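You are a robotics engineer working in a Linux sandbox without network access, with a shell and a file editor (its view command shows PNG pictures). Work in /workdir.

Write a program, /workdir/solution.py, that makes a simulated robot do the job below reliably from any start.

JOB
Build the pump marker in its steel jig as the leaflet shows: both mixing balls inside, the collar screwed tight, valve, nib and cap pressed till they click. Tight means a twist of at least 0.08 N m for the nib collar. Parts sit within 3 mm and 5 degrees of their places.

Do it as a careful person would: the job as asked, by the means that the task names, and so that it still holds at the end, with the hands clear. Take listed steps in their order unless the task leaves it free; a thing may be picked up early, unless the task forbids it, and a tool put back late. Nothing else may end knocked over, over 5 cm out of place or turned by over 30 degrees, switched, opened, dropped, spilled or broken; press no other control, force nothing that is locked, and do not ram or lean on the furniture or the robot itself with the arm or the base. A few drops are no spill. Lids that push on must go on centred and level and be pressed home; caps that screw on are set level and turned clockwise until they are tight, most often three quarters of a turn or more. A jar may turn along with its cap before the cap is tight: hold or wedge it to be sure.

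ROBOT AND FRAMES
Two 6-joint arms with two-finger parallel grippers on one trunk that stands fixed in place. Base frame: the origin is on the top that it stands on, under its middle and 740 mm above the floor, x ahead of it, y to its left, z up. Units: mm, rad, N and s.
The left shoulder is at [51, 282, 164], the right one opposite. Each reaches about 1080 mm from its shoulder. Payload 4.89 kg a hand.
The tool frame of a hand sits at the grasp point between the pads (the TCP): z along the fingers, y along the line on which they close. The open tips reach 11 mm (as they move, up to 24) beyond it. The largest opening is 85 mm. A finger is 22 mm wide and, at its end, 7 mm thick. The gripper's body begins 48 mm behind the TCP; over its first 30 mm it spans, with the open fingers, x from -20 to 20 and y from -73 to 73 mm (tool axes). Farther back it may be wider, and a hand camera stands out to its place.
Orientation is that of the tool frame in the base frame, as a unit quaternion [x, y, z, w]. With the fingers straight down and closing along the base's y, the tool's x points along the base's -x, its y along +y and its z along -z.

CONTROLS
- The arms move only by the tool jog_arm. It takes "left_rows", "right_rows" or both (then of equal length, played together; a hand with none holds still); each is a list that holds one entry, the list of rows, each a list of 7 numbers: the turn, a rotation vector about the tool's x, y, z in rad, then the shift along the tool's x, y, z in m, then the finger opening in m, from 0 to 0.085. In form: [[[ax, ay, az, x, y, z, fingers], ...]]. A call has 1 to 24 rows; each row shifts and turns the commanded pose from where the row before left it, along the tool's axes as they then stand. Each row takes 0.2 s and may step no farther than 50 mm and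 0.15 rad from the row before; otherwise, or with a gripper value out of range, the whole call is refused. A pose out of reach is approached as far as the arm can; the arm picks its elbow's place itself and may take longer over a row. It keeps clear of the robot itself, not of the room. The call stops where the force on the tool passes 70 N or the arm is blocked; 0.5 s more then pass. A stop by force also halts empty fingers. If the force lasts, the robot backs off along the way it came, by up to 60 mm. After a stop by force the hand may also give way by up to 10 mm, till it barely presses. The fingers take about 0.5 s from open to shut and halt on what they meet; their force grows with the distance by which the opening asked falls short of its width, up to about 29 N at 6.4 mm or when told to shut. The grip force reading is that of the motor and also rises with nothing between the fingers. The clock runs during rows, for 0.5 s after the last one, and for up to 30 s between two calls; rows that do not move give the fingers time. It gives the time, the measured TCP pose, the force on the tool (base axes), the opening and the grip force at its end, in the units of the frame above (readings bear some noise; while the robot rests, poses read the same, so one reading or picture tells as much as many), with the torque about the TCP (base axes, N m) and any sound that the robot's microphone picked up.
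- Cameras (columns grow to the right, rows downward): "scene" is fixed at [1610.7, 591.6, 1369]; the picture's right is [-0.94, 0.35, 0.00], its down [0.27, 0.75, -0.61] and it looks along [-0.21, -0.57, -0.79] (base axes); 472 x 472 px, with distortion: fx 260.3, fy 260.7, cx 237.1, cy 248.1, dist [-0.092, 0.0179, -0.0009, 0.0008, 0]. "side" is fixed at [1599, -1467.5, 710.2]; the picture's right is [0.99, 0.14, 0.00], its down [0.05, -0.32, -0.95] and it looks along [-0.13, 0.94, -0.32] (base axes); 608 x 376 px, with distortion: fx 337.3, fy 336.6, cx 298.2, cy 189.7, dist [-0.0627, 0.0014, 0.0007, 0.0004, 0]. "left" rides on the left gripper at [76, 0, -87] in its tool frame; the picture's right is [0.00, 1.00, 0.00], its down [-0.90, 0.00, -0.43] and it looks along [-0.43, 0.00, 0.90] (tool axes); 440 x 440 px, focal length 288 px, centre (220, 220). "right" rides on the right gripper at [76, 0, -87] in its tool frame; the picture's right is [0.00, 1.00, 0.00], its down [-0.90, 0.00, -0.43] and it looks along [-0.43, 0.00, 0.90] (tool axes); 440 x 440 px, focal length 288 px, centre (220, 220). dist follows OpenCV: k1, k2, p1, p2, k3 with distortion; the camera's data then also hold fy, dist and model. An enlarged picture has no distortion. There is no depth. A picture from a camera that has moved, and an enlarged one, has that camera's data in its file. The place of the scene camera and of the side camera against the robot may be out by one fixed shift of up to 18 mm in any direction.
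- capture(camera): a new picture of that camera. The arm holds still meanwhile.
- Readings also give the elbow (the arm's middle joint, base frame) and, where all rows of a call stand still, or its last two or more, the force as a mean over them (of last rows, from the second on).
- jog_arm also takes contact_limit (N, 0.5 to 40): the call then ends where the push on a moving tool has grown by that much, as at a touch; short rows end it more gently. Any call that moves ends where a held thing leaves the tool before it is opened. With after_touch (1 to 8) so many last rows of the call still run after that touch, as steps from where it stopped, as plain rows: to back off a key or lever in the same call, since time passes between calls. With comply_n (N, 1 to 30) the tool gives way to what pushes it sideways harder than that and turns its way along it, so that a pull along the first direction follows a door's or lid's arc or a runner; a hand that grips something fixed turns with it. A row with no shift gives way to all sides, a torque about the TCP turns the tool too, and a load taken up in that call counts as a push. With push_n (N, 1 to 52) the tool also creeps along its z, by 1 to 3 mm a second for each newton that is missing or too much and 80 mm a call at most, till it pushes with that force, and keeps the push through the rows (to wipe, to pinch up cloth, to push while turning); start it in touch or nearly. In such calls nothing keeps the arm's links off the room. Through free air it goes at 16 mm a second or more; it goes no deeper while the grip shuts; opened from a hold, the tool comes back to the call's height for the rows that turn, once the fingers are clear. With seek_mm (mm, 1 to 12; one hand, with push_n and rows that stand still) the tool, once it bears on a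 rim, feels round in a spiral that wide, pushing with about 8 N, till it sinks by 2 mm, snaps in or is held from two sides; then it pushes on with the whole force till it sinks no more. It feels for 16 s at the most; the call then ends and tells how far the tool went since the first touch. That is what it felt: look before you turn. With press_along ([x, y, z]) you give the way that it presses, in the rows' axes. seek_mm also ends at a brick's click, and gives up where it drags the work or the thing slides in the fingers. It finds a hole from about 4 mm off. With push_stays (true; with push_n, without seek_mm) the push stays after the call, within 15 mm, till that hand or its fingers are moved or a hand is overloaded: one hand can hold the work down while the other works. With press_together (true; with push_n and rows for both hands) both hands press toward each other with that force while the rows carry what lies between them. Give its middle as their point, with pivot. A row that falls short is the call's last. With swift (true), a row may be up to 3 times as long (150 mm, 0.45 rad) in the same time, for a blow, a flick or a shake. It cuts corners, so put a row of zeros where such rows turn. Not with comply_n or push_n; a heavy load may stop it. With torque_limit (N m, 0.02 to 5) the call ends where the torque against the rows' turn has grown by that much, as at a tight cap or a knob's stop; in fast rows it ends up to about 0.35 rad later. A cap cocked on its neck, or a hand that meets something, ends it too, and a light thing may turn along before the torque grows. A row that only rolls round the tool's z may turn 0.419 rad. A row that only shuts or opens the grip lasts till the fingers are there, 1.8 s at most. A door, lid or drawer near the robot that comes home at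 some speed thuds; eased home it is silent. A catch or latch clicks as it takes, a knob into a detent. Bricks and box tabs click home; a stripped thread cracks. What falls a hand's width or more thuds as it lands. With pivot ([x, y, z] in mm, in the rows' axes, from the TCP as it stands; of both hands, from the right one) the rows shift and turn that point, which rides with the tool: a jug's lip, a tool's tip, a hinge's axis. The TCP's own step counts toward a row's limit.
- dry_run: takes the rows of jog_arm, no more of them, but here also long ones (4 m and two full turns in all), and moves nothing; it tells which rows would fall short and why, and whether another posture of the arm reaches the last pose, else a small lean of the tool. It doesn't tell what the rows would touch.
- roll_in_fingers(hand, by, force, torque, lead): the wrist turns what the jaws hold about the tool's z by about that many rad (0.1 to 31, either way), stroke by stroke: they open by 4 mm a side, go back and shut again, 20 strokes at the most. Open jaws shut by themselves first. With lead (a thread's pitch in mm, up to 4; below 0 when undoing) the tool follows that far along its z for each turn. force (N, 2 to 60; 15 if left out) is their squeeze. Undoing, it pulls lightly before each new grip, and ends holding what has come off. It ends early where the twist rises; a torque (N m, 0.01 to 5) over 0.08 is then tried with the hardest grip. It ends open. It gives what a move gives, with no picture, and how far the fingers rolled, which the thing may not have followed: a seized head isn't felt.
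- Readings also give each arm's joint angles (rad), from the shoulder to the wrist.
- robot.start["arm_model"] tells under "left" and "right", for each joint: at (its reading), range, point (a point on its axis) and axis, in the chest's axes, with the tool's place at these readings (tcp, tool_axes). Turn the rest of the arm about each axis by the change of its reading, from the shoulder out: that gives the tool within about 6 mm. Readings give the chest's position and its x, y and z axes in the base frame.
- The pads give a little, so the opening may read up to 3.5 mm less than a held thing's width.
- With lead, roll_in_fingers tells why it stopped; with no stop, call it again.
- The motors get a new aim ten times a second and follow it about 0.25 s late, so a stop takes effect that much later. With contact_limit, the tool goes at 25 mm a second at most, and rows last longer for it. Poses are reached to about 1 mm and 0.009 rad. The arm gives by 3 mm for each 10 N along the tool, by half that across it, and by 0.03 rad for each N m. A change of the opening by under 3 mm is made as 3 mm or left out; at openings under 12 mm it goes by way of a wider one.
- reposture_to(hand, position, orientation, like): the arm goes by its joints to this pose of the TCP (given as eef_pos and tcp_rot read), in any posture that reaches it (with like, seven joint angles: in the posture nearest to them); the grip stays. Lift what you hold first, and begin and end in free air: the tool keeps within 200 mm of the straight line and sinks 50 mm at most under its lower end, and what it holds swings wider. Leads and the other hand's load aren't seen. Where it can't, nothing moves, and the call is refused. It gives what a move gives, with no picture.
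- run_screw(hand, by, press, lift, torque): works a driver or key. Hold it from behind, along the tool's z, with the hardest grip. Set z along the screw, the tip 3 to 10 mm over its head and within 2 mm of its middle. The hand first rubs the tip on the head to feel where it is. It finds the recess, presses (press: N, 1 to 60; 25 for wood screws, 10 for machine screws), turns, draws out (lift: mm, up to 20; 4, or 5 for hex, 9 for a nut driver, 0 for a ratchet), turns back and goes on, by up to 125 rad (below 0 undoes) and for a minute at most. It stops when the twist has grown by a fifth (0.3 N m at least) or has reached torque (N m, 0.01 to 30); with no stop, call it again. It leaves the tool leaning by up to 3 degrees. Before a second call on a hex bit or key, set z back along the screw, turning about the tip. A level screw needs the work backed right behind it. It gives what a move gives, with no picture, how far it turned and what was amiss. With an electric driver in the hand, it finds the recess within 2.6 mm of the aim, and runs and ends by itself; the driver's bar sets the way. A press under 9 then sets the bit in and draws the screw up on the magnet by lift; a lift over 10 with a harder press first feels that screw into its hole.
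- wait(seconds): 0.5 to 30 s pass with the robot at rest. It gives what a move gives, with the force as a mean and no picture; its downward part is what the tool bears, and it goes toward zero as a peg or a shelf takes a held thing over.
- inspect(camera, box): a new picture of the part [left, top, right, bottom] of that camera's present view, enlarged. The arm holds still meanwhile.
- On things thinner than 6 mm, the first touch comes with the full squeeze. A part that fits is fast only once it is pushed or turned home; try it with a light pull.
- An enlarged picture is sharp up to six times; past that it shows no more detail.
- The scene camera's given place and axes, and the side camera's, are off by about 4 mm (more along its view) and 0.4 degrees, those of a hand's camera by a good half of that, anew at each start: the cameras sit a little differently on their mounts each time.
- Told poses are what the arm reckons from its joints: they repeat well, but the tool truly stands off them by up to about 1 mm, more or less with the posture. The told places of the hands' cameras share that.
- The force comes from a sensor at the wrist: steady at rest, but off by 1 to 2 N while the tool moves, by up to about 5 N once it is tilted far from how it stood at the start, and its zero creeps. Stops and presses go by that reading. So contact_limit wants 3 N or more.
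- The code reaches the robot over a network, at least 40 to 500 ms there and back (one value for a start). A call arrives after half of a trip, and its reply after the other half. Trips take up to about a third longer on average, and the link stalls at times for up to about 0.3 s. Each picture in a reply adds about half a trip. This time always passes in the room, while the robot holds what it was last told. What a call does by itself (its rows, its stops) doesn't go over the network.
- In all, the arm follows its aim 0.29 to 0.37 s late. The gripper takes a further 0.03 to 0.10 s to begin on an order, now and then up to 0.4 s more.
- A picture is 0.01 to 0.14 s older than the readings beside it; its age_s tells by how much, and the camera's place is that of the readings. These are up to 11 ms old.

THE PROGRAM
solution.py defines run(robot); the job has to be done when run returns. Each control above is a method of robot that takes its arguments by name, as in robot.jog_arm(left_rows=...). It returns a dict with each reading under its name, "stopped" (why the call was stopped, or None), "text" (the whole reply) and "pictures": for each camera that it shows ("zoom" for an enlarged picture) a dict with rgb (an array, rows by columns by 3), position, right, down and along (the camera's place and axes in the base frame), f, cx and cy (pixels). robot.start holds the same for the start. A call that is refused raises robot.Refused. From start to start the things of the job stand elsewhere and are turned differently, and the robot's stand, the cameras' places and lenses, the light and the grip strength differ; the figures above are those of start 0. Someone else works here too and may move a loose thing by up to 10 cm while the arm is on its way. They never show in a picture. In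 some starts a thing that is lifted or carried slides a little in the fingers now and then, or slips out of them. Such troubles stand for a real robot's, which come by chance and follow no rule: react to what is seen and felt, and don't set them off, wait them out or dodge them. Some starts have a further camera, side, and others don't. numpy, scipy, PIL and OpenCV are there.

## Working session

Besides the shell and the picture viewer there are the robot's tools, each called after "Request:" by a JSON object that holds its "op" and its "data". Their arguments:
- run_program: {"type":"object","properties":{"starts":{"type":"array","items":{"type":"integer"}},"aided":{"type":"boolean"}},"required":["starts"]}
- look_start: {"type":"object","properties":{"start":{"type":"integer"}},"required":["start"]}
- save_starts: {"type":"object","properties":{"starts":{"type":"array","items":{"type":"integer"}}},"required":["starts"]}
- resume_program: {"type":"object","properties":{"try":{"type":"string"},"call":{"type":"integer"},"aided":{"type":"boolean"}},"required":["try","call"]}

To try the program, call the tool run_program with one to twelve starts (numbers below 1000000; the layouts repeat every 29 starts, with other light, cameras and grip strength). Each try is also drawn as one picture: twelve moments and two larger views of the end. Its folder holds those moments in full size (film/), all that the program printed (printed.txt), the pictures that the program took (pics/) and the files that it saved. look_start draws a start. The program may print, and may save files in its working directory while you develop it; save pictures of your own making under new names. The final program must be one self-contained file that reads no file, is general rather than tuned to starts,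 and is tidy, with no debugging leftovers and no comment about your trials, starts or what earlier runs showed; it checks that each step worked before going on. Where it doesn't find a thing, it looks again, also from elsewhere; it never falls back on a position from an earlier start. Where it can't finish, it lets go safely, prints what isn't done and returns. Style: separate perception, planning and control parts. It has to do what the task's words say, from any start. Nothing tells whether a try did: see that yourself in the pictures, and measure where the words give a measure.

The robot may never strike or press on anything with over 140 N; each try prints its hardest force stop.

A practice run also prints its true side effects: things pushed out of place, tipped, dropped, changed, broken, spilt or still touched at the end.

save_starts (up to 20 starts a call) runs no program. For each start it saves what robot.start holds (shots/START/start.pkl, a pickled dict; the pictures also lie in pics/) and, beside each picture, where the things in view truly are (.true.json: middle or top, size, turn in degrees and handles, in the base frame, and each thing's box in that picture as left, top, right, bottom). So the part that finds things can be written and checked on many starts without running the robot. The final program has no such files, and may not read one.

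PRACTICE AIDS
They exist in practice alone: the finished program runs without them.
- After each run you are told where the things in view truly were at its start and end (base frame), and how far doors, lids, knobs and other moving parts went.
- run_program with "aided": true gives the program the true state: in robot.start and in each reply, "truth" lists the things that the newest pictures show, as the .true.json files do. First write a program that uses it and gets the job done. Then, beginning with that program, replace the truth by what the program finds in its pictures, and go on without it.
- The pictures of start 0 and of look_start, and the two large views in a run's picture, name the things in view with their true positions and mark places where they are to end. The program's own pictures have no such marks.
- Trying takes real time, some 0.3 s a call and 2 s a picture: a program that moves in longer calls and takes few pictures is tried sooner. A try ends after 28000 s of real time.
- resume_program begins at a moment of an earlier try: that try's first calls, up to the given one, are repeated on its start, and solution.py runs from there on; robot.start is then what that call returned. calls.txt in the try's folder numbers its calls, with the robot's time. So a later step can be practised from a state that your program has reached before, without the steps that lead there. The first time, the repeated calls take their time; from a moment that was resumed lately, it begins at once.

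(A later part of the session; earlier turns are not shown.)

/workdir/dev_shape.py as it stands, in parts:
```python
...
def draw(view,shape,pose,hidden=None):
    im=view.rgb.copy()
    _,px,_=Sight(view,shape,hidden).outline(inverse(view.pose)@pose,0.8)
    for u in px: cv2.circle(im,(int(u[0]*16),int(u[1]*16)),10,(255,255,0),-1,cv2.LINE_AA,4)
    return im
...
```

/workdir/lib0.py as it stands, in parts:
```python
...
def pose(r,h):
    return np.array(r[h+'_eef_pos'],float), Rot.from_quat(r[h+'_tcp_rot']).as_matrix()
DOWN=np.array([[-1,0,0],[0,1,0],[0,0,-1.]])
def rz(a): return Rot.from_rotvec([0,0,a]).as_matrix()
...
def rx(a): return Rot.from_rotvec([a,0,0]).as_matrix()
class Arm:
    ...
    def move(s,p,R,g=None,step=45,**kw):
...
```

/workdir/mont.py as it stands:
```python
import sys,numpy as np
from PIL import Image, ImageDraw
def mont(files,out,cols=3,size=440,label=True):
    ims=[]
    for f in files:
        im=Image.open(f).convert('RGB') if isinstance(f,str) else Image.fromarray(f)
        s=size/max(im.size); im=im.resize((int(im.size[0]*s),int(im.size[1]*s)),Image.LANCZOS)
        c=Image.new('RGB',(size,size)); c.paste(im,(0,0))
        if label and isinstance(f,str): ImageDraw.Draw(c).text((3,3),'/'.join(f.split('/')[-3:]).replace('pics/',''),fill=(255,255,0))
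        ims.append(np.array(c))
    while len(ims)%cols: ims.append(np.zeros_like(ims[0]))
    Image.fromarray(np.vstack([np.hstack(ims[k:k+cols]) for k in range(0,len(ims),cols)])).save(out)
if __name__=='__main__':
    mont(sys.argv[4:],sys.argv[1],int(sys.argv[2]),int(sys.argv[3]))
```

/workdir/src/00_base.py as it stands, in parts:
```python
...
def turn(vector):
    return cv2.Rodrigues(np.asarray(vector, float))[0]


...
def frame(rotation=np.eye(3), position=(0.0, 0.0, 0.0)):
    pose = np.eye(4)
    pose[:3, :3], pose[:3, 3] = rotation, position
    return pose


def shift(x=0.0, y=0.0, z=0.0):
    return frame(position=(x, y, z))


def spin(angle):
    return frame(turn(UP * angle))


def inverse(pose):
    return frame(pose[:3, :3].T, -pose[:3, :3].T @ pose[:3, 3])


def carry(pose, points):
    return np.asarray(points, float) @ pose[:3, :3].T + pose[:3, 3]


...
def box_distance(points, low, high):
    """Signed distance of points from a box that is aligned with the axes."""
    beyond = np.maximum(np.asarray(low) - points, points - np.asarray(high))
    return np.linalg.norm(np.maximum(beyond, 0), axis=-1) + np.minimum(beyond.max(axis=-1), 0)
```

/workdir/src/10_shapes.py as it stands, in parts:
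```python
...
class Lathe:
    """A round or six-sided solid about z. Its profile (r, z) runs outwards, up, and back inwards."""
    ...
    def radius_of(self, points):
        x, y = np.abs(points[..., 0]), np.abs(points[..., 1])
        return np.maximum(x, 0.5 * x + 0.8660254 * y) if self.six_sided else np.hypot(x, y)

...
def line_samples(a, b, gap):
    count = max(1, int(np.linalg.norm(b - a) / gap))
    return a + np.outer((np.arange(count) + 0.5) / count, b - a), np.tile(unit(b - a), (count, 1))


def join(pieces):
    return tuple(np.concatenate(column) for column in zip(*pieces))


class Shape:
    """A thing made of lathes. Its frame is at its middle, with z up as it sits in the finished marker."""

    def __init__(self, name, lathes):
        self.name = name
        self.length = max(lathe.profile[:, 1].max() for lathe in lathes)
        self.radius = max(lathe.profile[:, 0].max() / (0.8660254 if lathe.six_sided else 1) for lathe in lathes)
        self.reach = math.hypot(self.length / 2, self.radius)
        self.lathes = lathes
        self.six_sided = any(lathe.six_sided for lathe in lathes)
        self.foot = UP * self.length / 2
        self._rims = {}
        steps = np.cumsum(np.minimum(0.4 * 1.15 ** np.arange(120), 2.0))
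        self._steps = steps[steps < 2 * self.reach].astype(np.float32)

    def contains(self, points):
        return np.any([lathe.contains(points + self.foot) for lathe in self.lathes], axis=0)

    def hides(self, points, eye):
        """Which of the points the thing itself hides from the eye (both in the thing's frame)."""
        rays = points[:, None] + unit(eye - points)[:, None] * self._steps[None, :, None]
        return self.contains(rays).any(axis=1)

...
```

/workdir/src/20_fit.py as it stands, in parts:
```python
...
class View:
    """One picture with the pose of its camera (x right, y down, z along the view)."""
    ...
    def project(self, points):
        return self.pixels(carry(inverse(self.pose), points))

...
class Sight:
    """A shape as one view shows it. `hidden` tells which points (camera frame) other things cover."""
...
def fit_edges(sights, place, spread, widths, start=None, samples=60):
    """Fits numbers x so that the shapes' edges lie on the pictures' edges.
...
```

View /workdir/v/a.png

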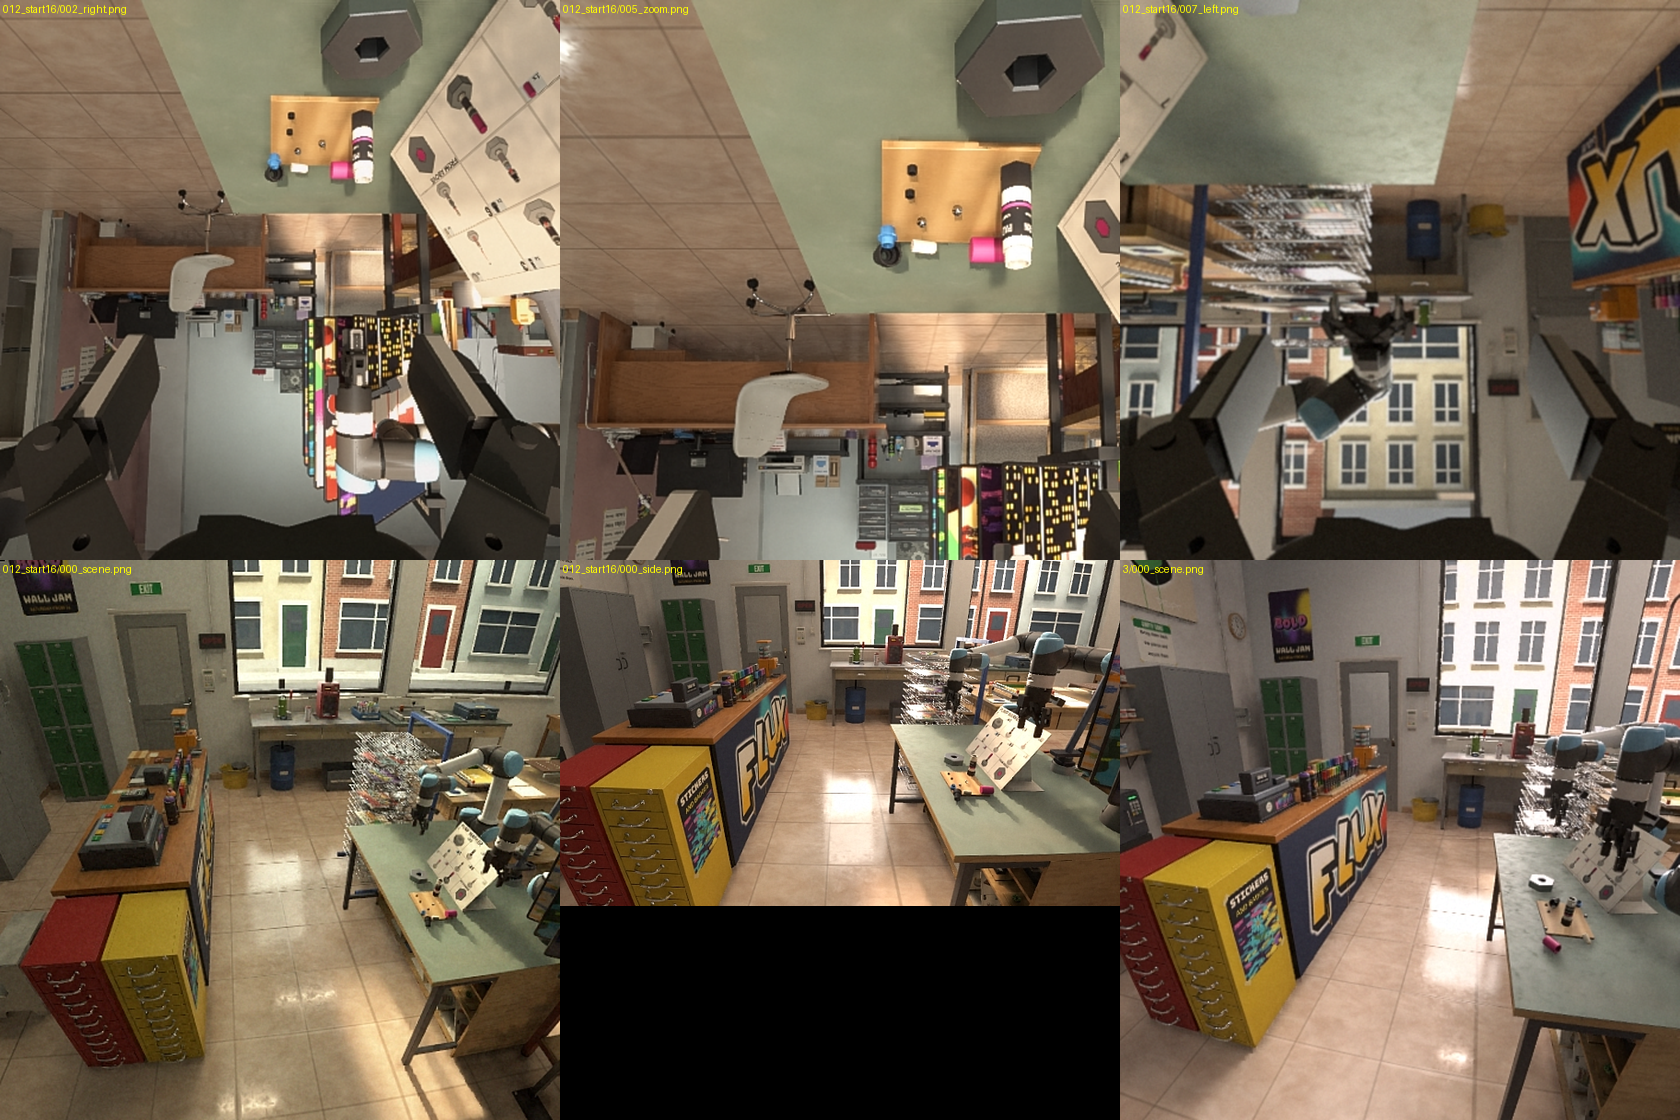

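```bash
cd /workdir
cat > solution.py <<'E'
exec(open('/workdir/lib0.py').read())
def run(robot):
    A=Arm(robot,'left')
    R=Arm(robot,'right')
    R.move([600,-330,330],rx(1.25)@rz(1.5708)@DOWN)
    A.move([650,150,250],DOWN)
    def pr():
        r=robot.inspect(camera='right',box=[170,100,370,300])
        print([(t['name'][:6],t.get('pivot'),t.get('handles'),t.get('now')) for t in r['truth'] if 'browser' in t['name']])
    pr()
    A.move([533,393,160],DOWN)
    pr()
    A.move([650,150,250],DOWN)
    pr()
E
```

```text
(no output)
```

Request:
{"op": "run_program", "data": {"starts": [8,27], "aided": true}}

```text
start 8: the program ran to its end; ended at 12 s after 7 calls; force stops 0; side effects: none; picture: runs/013_start8/film.png
truly, at the start (base frame, mm): steel marker jig middle [489.0, -88.0, 15.0], turned 68.0 degrees; marker barrel middle [332.0, 323.0, 14.0], turned 7.0 degrees; mixing ball middle [461.0, 103.0, 14.0], turned -107.0 degrees; pump valve middle [533.0, 393.0, 11.0], turned -36.0 degrees; nib collar middle [392.0, 50.0, 23.0], turned 28.0 degrees; pump marker cap middle [410.0, 115.0, 24.0], turned 127.0 degrees; marker parts board middle [440.0, 135.0, 8.0], turned 90.0 degrees; pump marker leaflet middle [206.0, -43.0, 133.0], turned 86.0 degrees
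truly, at the end (base frame, mm): steel marker jig middle [489.0, -88.0, 15.0], turned 68.0 degrees; marker barrel middle [332.0, 323.0, 14.0], turned 7.0 degrees; mixing ball middle [461.0, 103.0, 14.0], turned -107.0 degrees; mixing ball middle [437.0, 185.0, 14.0], turned 64.0 degrees; pump valve middle [533.0, 393.0, 11.0], turned -36.0 degrees; nib collar middle [393.0, 48.0, 23.0], turned -13.0 degrees; felt nib middle [352.0, 176.0, 11.0], turned 163.0 degrees; pump marker cap middle [410.0, 118.0, 24.0], turned 87.0 degrees; marker parts board middle [440.0, 135.0, 8.0], turned 90.0 degrees
[]
[]
[]

start 27: the program ran to its end; ended at 11 s after 7 calls; force stops 0; side effects: none; picture: runs/013_start27/film.png
truly, at the start (base frame, mm): steel marker jig middle [495.0, -71.0, 15.0], turned -133.0 degrees; marker barrel middle [510.0, 198.0, 58.0], turned 22.0 degrees; mixing ball middle [406.0, 96.0, 6.0], turned 85.0 degrees; mixing ball middle [606.0, 216.0, 6.0], turned 128.0 degrees; pump valve middle [598.0, 136.0, 19.0], turned 89.0 degrees; nib collar middle [451.0, 173.0, 21.0], turned -177.0 degrees; felt nib middle [563.0, 311.0, 8.0], turned 47.0 degrees; pump marker cap middle [455.0, 335.0, 16.0], turned -83.0 degrees; marker parts board middle [528.0, 165.0, 8.0], turned 96.0 degrees; pump marker leaflet middle [305.0, -16.0, 133.0], turned 91.0 degrees
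truly, at the end (base frame, mm): steel marker jig middle [495.0, -71.0, 15.0], turned -133.0 degrees; marker barrel middle [510.0, 198.0, 58.0], turned 22.0 degrees; mixing ball middle [406.0, 96.0, 6.0], turned 85.0 degrees; mixing ball middle [606.0, 216.0, 6.0], turned 128.0 degrees; pump valve middle [598.0, 136.0, 19.0], turned 89.0 degrees; nib collar middle [451.0, 173.0, 21.0], turned -177.0 degrees; felt nib middle [563.0, 311.0, 8.0], turned 47.0 degrees; pump marker cap middle [455.0, 335.0, 16.0], turned -83.0 degrees; marker parts board middle [528.0, 165.0, 8.0], turned 96.0 degrees; pump marker leaflet middle [305.0, -16.0, 133.0], turned 91.0 degrees
[]
[]
[]
```

```bash
cd /workdir; python3 mont.py v/a.png 3 440 $(ls -d runs/*_start8|tail -1)/pics/*zoom.png $(ls -d runs/*_start27|tail -1)/pics/*zoom.png
```

```text
(no output)
```

View /workdir/v/a.png

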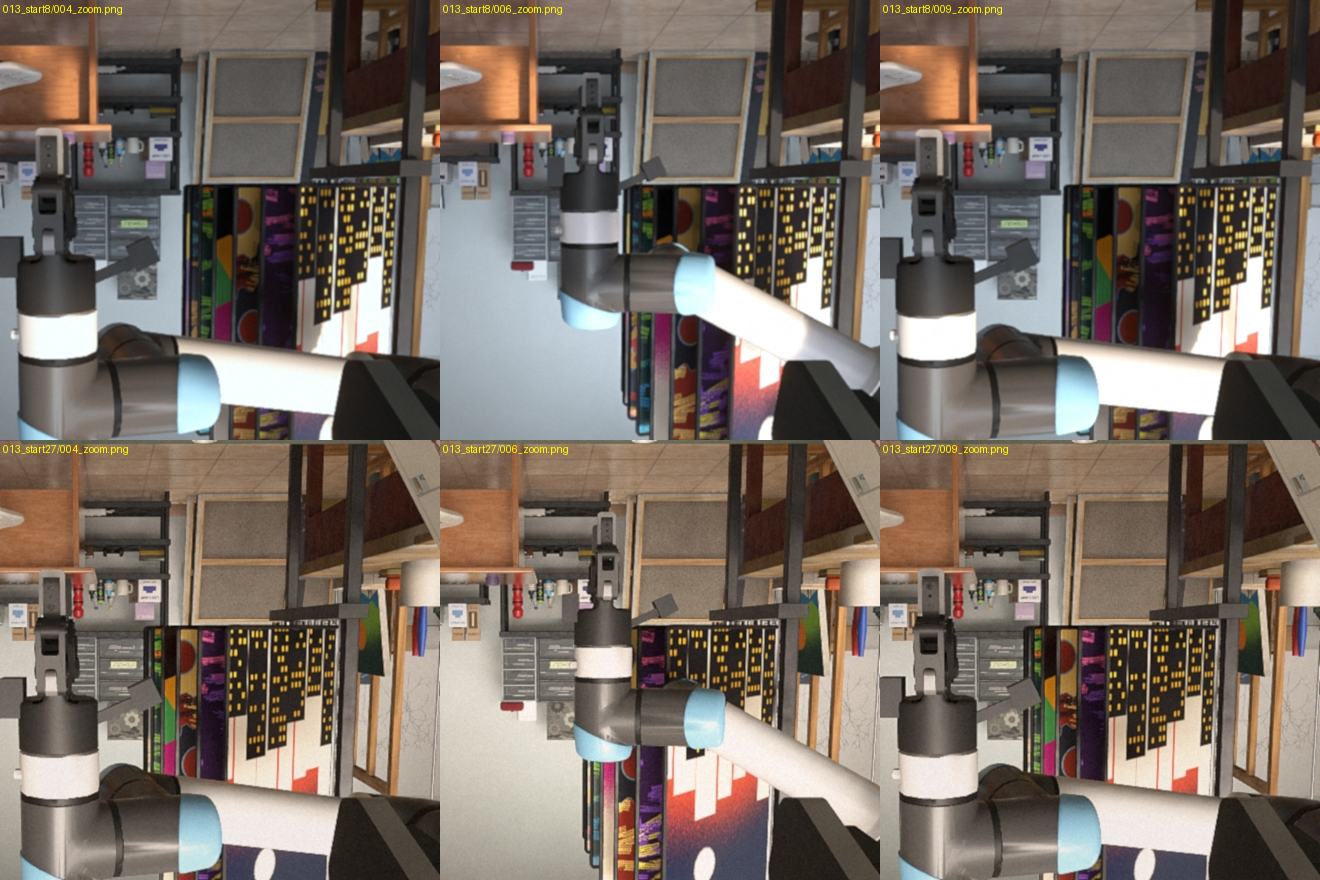

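```bash
cd /workdir
python3 - <<'E'
s=open('/workdir/src/10_shapes.py').read()
s=s.replace('''    """A thing made of lathes. Its frame is at its middle, with z up as it sits in the finished marker."""

    def __init__(self, name, lathes):
        self.name = name
''','''    """A thing made of lathes. Its frame is at its middle, with z up as it sits in the finished marker.

    `bands` give its outside coarsely, from the foot upwards, as (from z, to z, radius, paint).
    """

    def __init__(self, name, lathes, bands):
        self.name, self.bands = name, bands
''')
s=s.replace('''    def hides(self''','''    def distance(self, points):
        """Signed distance of points from the bands."""
        z = points[..., 2] + self.length / 2
        nearest = np.inf
        for i, (low, high, radius, _) in enumerate(self.bands):
            out = self.lathes[0 if i == 0 else -1].radius_of(points) - radius
            up = np.maximum(low - z, z - high)
            nearest = np.minimum(nearest, np.hypot(np.maximum(out, 0), np.maximum(up, 0))
                                 + np.minimum(np.maximum(out, up), 0))
        return nearest

    def skin(self, gap=4.0):
        """Points on the outside of the bands, with the index of each point's band."""
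        return join((ring, np.full(len(ring), i))
                    for i, (low, high, radius, _) in enumerate(self.bands)
                    for z in np.linspace(low, high, 2 + int((high - low) / gap))
                    for ring in [self.lathes[0 if i == 0 else -1].ring(radius, z, gap)[0] - self.foot])

    def hides(self''')
s+='''

class Outline:
    """A flat thing that is known by the border of one face."""

    def __init__(self, name, corners):
        self.name = name
        self.corners = np.array(corners, float)
        self.reach = float(np.linalg.norm(self.corners, axis=1).max())

    def edges(self, eye, gap):
        return join(line_samples(a, b, gap) for a, b in zip(self.corners, np.roll(self.corners, -1, axis=0)))


def sphere_profile(radius):
    angles = np.linspace(0, math.pi, 25)
    return np.round(np.c_[radius * np.sin(angles), radius * (1 - np.cos(angles))], 6)


JIG = Shape("jig", [Lathe([(0, 0), (45, 0), (45, 29), (44, 30), (16.85, 30), (14.85, 28), (14.85, 6), (0, 6)],
                          six_sided=True)], [(0, 30, 45, "steel")])
BARREL = Shape("barrel", [
    Lathe([(0, 0), (13.4, 0), (14.45, 1), (14.45, 25.6), (0, 25.6)], six_sided=True, plain=(1,)),
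    Lathe([(0, 25), (14.15, 25), (14.15, 25.6), (14.15, 39.8), (14.15, 42), (14.15, 45.6), (14.15, 76.1), (14.15, 85),
           (12.2, 85), (12.2, 99), (10.1, 99), (9.4, 98), (9.4, 25.3), (0, 25.3)], plain=(1, 8, 11, 12))],
    [(0, 25.6, 14.45, "black"), (25.6, 39.8, 14.15, "white"), (39.8, 47, 14.15, "pink"), (47, 76.1, 14.15, "black"),
     (76.1, 85, 14.15, "white"), (85, 99, 12.5, "white")])
BALL = Shape("ball", [Lathe(sphere_profile(6), plain=range(25))], [(0, 12, 6, "steel")])
VALVE = Shape("valve", [Lathe([(0, 0), (7.9, 0), (9.05, 1.4), (9.05, 12.2), (12.1, 12.2), (12.1, 14.3), (7.45, 14.3),
                               (7.45, 22.4), (6.1, 22.4), (6.1, 16.5), (2, 16.5), (2, 21), (0, 21)], plain=(2, 9, 10))],
              [(0, 12.2, 9.05, "blue"), (12.2, 14.3, 12.1, "blue"), (14.3, 22.4, 7.45, "blue")])
COLLAR = Shape("collar", [Lathe([(13.7, 0), (15.5, 0), (15.85, 0.5), (15.85, 16.7), (15.85, 19.2), (11.35, 19.2),
                                 (11.35, 45), (9.2, 45), (8.3, 44), (8.3, 16.5), (13, 16.5), (13, 1), (13.7, 0)],
                                plain=(2, 8, 9, 10, 11, 12))],
               [(0, 19.2, 15.85, "black"), (19.2, 45, 11.35, "black")])
NIB = Shape("nib", [Lathe([(0, 0), (7, 0), (8, 1), (8, 27), (7.2, 30), (5, 31.8), (0, 31.8)], plain=(3,))],
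            [(0, 27.5, 8, "white"), (27.5, 31.8, 7.2, "white")])
CAP = Shape("cap", [Lathe([(13, 0), (15.4, 0), (15.4, 47.2), (14.6, 48), (0, 48), (0, 46), (11.6, 46), (11.6, 1.4),
                           (13, 0)], plain=(6, 8))], [(0, 48, 15.4, "pink")])

BOARD_TOP = 8.0
BOARD = Outline("board", [(x, y, BOARD_TOP) for x, y in ((-75, -100), (75, -100), (75, 100), (-75, 100))])
BOARD_RINGS = np.array([(50.0, -66.0), (50.0, -22.0)])
LEAFLET_LEAN = 0.6
LEAFLET_HEIGHT = 265.0
LEAFLET = Outline("leaflet", [(-z * math.tan(LEAFLET_LEAN), y, z) for y, z in
                              ((-210, 0), (210, 0), (210, LEAFLET_HEIGHT), (-210, LEAFLET_HEIGHT))])


@dataclass(eq=False)
class Thing:
    shape: object
    pose: np.ndarray
    score: float = 0.0

    @property
    def position(self):
        return self.pose[:3, 3]

    @property
    def axis(self):
        return self.pose[:3, 2]

    def distance(self, points):
        """Signed distance of points (base frame) from the thing."""
        local = carry(inverse(self.pose), points)
        if self.shape is BOARD:
            slab = box_distance(local, (-75, -100, -20), (75, 100, BOARD_TOP))
            aside = np.min([np.linalg.norm(local[..., :2] - ring, axis=-1) for ring in BOARD_RINGS], axis=0) - 5
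            return np.minimum(slab, np.hypot(np.maximum(aside, 0), np.maximum(local[..., 2] - 15, 0)))
        if self.shape is LEAFLET:
            face = local[..., 0] * math.cos(LEAFLET_LEAN) + local[..., 2] * math.sin(LEAFLET_LEAN)
            return np.maximum(face, box_distance(local, (-200, -210, -20), (0, 210, LEAFLET_HEIGHT)))
        if self.shape is BALL:
            return np.linalg.norm(local, axis=-1) - BALL.radius
        return self.shape.distance(local)


# The hand, in the tool's frame.
CAMERA_MOUNT = frame(turn([0, -0.445, 0]) @ turn(UP * math.pi / 2), (76.0, 0.0, -87.0))
PAD_HALF_WIDTH, PAD_LENGTH = 11.0, 37.5


def tip_depth(opening):
    """How far the fingertips reach beyond the TCP."""
    return 24 - 57.15 + math.sqrt(57.15 ** 2 - (opening / 2 - 6.2) ** 2)


def finger_boxes(opening):
    tip, half = tip_depth(opening), opening / 2
    one = [((-PAD_HALF_WIDTH, half, tip - PAD_LENGTH), (PAD_HALF_WIDTH, half + 7, tip)),
           ((-7.5, half + 7, tip - PAD_LENGTH), (7.5, half + 14, tip - 7)),
           ((-15, half, tip - 50), (15, half + 21, tip - PAD_LENGTH)),
           ((-18, max(half - 8, 0), -48), (18, min(half + 43, 75), tip - 45))]
    return one + [((low[0], -high[1], low[2]), (high[0], -low[1], high[2])) for low, high in one]


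BODY_BOXES = [((-20, -73, -103), (20, 73, -48)), ((-38, -38, -160), (38, 38, -100)),
              ((-56, -22, -125), (-30, 22, -84)), ((60, -15, -120), (100, 15, -84)), ((37, -6, -130), (75, 6, -105))]


def box_points(low, high, gap):
    axes = [np.linspace(a, b, 2 + int((b - a) / gap)) for a, b in zip(low, high)]
    grid = np.stack(np.meshgrid(*axes, indexing="ij"), axis=-1)
    shell = np.ones(grid.shape[:3], bool)
    shell[1:-1, 1:-1, 1:-1] = False
    return grid[shell]
'''
open('/workdir/src/10_shapes.py','w').write(s)
E
cat > t.py <<'E'
from dev_shape import *
import json
np.set_printoptions(suppress=True,precision=3,linewidth=200)
print(CAMERA_MOUNT)
# leaflet profile and ring places
v=View(dict(json.load(open('runs/005_start2/pics/003_right.json')),rgb=np.array(__import__('PIL.Image').Image.open('runs/005_start2/pics/003_right.png').convert('RGB'))))
best=[]
for lean in (0.45,0.5,0.55,0.6,0.65):
  for foot in (92,96):
    O=Outline('l',[(-z*math.tan(lean),y,z) for y,z in ((-210,0),(210,0),(210,265),(-210,265))])
    T=shift(203,-80,0)@spin(math.radians(-2))@shift(foot,0,0)
    x,sh=fit_edges([Sight(v,O)],lambda x:[inverse(v.pose)@T@shift(x[0],x[1],0)@spin(x[2])],[5,5,.03],[8,5,3,2,1.5,1],samples=200)
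    print(lean,foot,x,sh)
    best.append((sh[0],O,T@shift(x[0],x[1],0)@spin(x[2])))
_,O,T=max(best,key=lambda b:b[0])
ims=[draw(v,O,T)]
for s,(bx,by,yaw) in ((4,(490,135,90)),(5,(490,135,90)),(11,(490,135,90))):
    v=View(pickle.load(open(f'shots/{s}/start.pkl','rb'))['pictures']['left'])
    T=shift(bx,by,0)@spin(math.radians(yaw-90))
    x,sh=fit_edges([Sight(v,BOARD)],lambda x:[inverse(v.pose)@T@shift(x[0],x[1],0)@spin(x[2])],[5,5,.03],[8,5,3,2,1.5,1],samples=200)
    T=T@shift(x[0],x[1],0)@spin(x[2])
    g=np.stack(np.meshgrid(np.arange(30,70,.25),np.arange(-90,10,.25),[14.]),-1)[:,:,0]
    px=v.project(carry(T,g)).astype(np.float32); im=cv2.remap(v.rgb,px[...,0],px[...,1],1).astype(float).sum(2)
    lab,n=ndimage.label(im<200); print(x,sh,[g[lab==i].mean(0) for i in range(1,n+1) if (lab==i).sum()>400])
mont(ims,'v/a.png',1,660)
E
python3 t.py
```

```text
[[  0.     -0.903  -0.43   76.   ]
 [  1.      0.      0.      0.   ]
 [  0.     -0.43    0.903 -87.   ]
 [  0.      0.      0.      1.   ]]
0.45 92 [ 3.119 -0.948 -0.003] [0.6237947368889822]
0.45 96 [-0.874 -0.941 -0.003] [0.6236912407514985]
0.5 92 [ 2.958  1.569 -0.002] [0.6563099838984834]
0.5 96 [-1.031  1.553 -0.002] [0.6556521024807951]
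0.55 92 [1.324 1.128 0.01 ] [0.4100622258293318]
0.55 96 [-1.414 -1.609 -0.002] [0.5087839459264374]
0.6 92 [ 3.02  -1.843 -0.002] [0.6285166305433502]
0.6 96 [-0.97  -1.812 -0.002] [0.6278695410655796]
0.65 92 [ 3.172  1.252 -0.003] [0.5415774623075169]
0.65 96 [-0.817  1.259 -0.003] [0.542685049482501]
[-2.583 -1.819  0.002] [0.8148236643393151] [array([ 45.698, -71.139,  14.   ]), array([ 42.732, -64.924,  14.   ]), array([ 44.069, -22.741,  14.   ])]
[-1.271 -0.668 -0.001] [0.6961911683243039] []
[-1.994  2.368  0.006] [0.6784393122943652] [array([ 43.475, -64.623,  14.   ])]
```

```bash
cd /workdir && ls -la . src runs | head -100
```

```text
.:
total 72
drwxr-xr-x  8 agent agent 4096 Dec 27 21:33 .
drwxr-xr-x 22 root  root  4096 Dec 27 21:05 ..
-rw-r--r--  1 agent agent 2391 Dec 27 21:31 dev_shape.py
-rw-r--r--  1 agent agent 4721 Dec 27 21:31 dev_shape2.py
-rw-r--r--  1 agent agent 2430 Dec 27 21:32 dev_shape3.py
-rw-r--r--  1 agent agent 1498 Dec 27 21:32 lib0.py
-rw-r--r--  1 agent agent  794 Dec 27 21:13 mont.py
drwxr-xr-x  2 agent agent 4096 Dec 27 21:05 pics
drwxr-xr-x 15 agent agent 4096 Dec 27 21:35 runs
drwxr-xr-x 71 agent agent 4096 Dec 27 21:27 shots
-rw-r--r--  1 agent agent  774 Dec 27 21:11 show_truth.py
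-rw-r--r--  1 agent agent  475 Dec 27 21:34 solution.py
drwxr-xr-x  2 agent agent 4096 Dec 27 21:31 src
drwxr-xr-x  3 agent agent 4096 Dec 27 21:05 start0
-rw-r--r--  1 agent agent 1526 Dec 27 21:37 t.py
drwxr-xr-x  2 agent agent 4096 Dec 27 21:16 v

runs:
total 60
drwxr-xr-x 15 agent agent 4096 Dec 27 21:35 .
drwxr-xr-x  8 agent agent 4096 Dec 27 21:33 ..
drwxr-xr-x  3 agent agent 4096 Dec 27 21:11 003_start2
drwxr-xr-x  4 agent agent 4096 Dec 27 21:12 004_start2
drwxr-xr-x  4 agent agent 4096 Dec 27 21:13 005_start2
drwxr-xr-x  4 agent agent 4096 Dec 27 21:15 006_start0
drwxr-xr-x  4 agent agent 4096 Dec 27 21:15 006_start4
drwxr-xr-x  4 agent agent 4096 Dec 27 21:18 007_start0
drwxr-xr-x  4 agent agent 4096 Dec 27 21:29 010_start0
drwxr-xr-x  4 agent agent 4096 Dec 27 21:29 010_start10
drwxr-xr-x  4 agent agent 4096 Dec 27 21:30 010_start25
drwxr-xr-x  4 agent agent 4096 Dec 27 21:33 011_start0
drwxr-xr-x  4 agent agent 4096 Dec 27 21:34 012_start16
drwxr-xr-x  4 agent agent 4096 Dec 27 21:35 013_start27
drwxr-xr-x  4 agent agent 4096 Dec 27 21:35 013_start8

src:
total 32
drwxr-xr-x 2 agent agent  4096 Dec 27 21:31 .
drwxr-xr-x 8 agent agent  4096 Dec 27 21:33 ..
-rw-r--r-- 1 agent agent  2661 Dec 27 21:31 00_base.py
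-rw-r--r-- 1 agent agent 11382 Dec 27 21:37 10_shapes.py
-rw-r--r-- 1 agent agent  6475 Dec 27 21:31 20_fit.py
```

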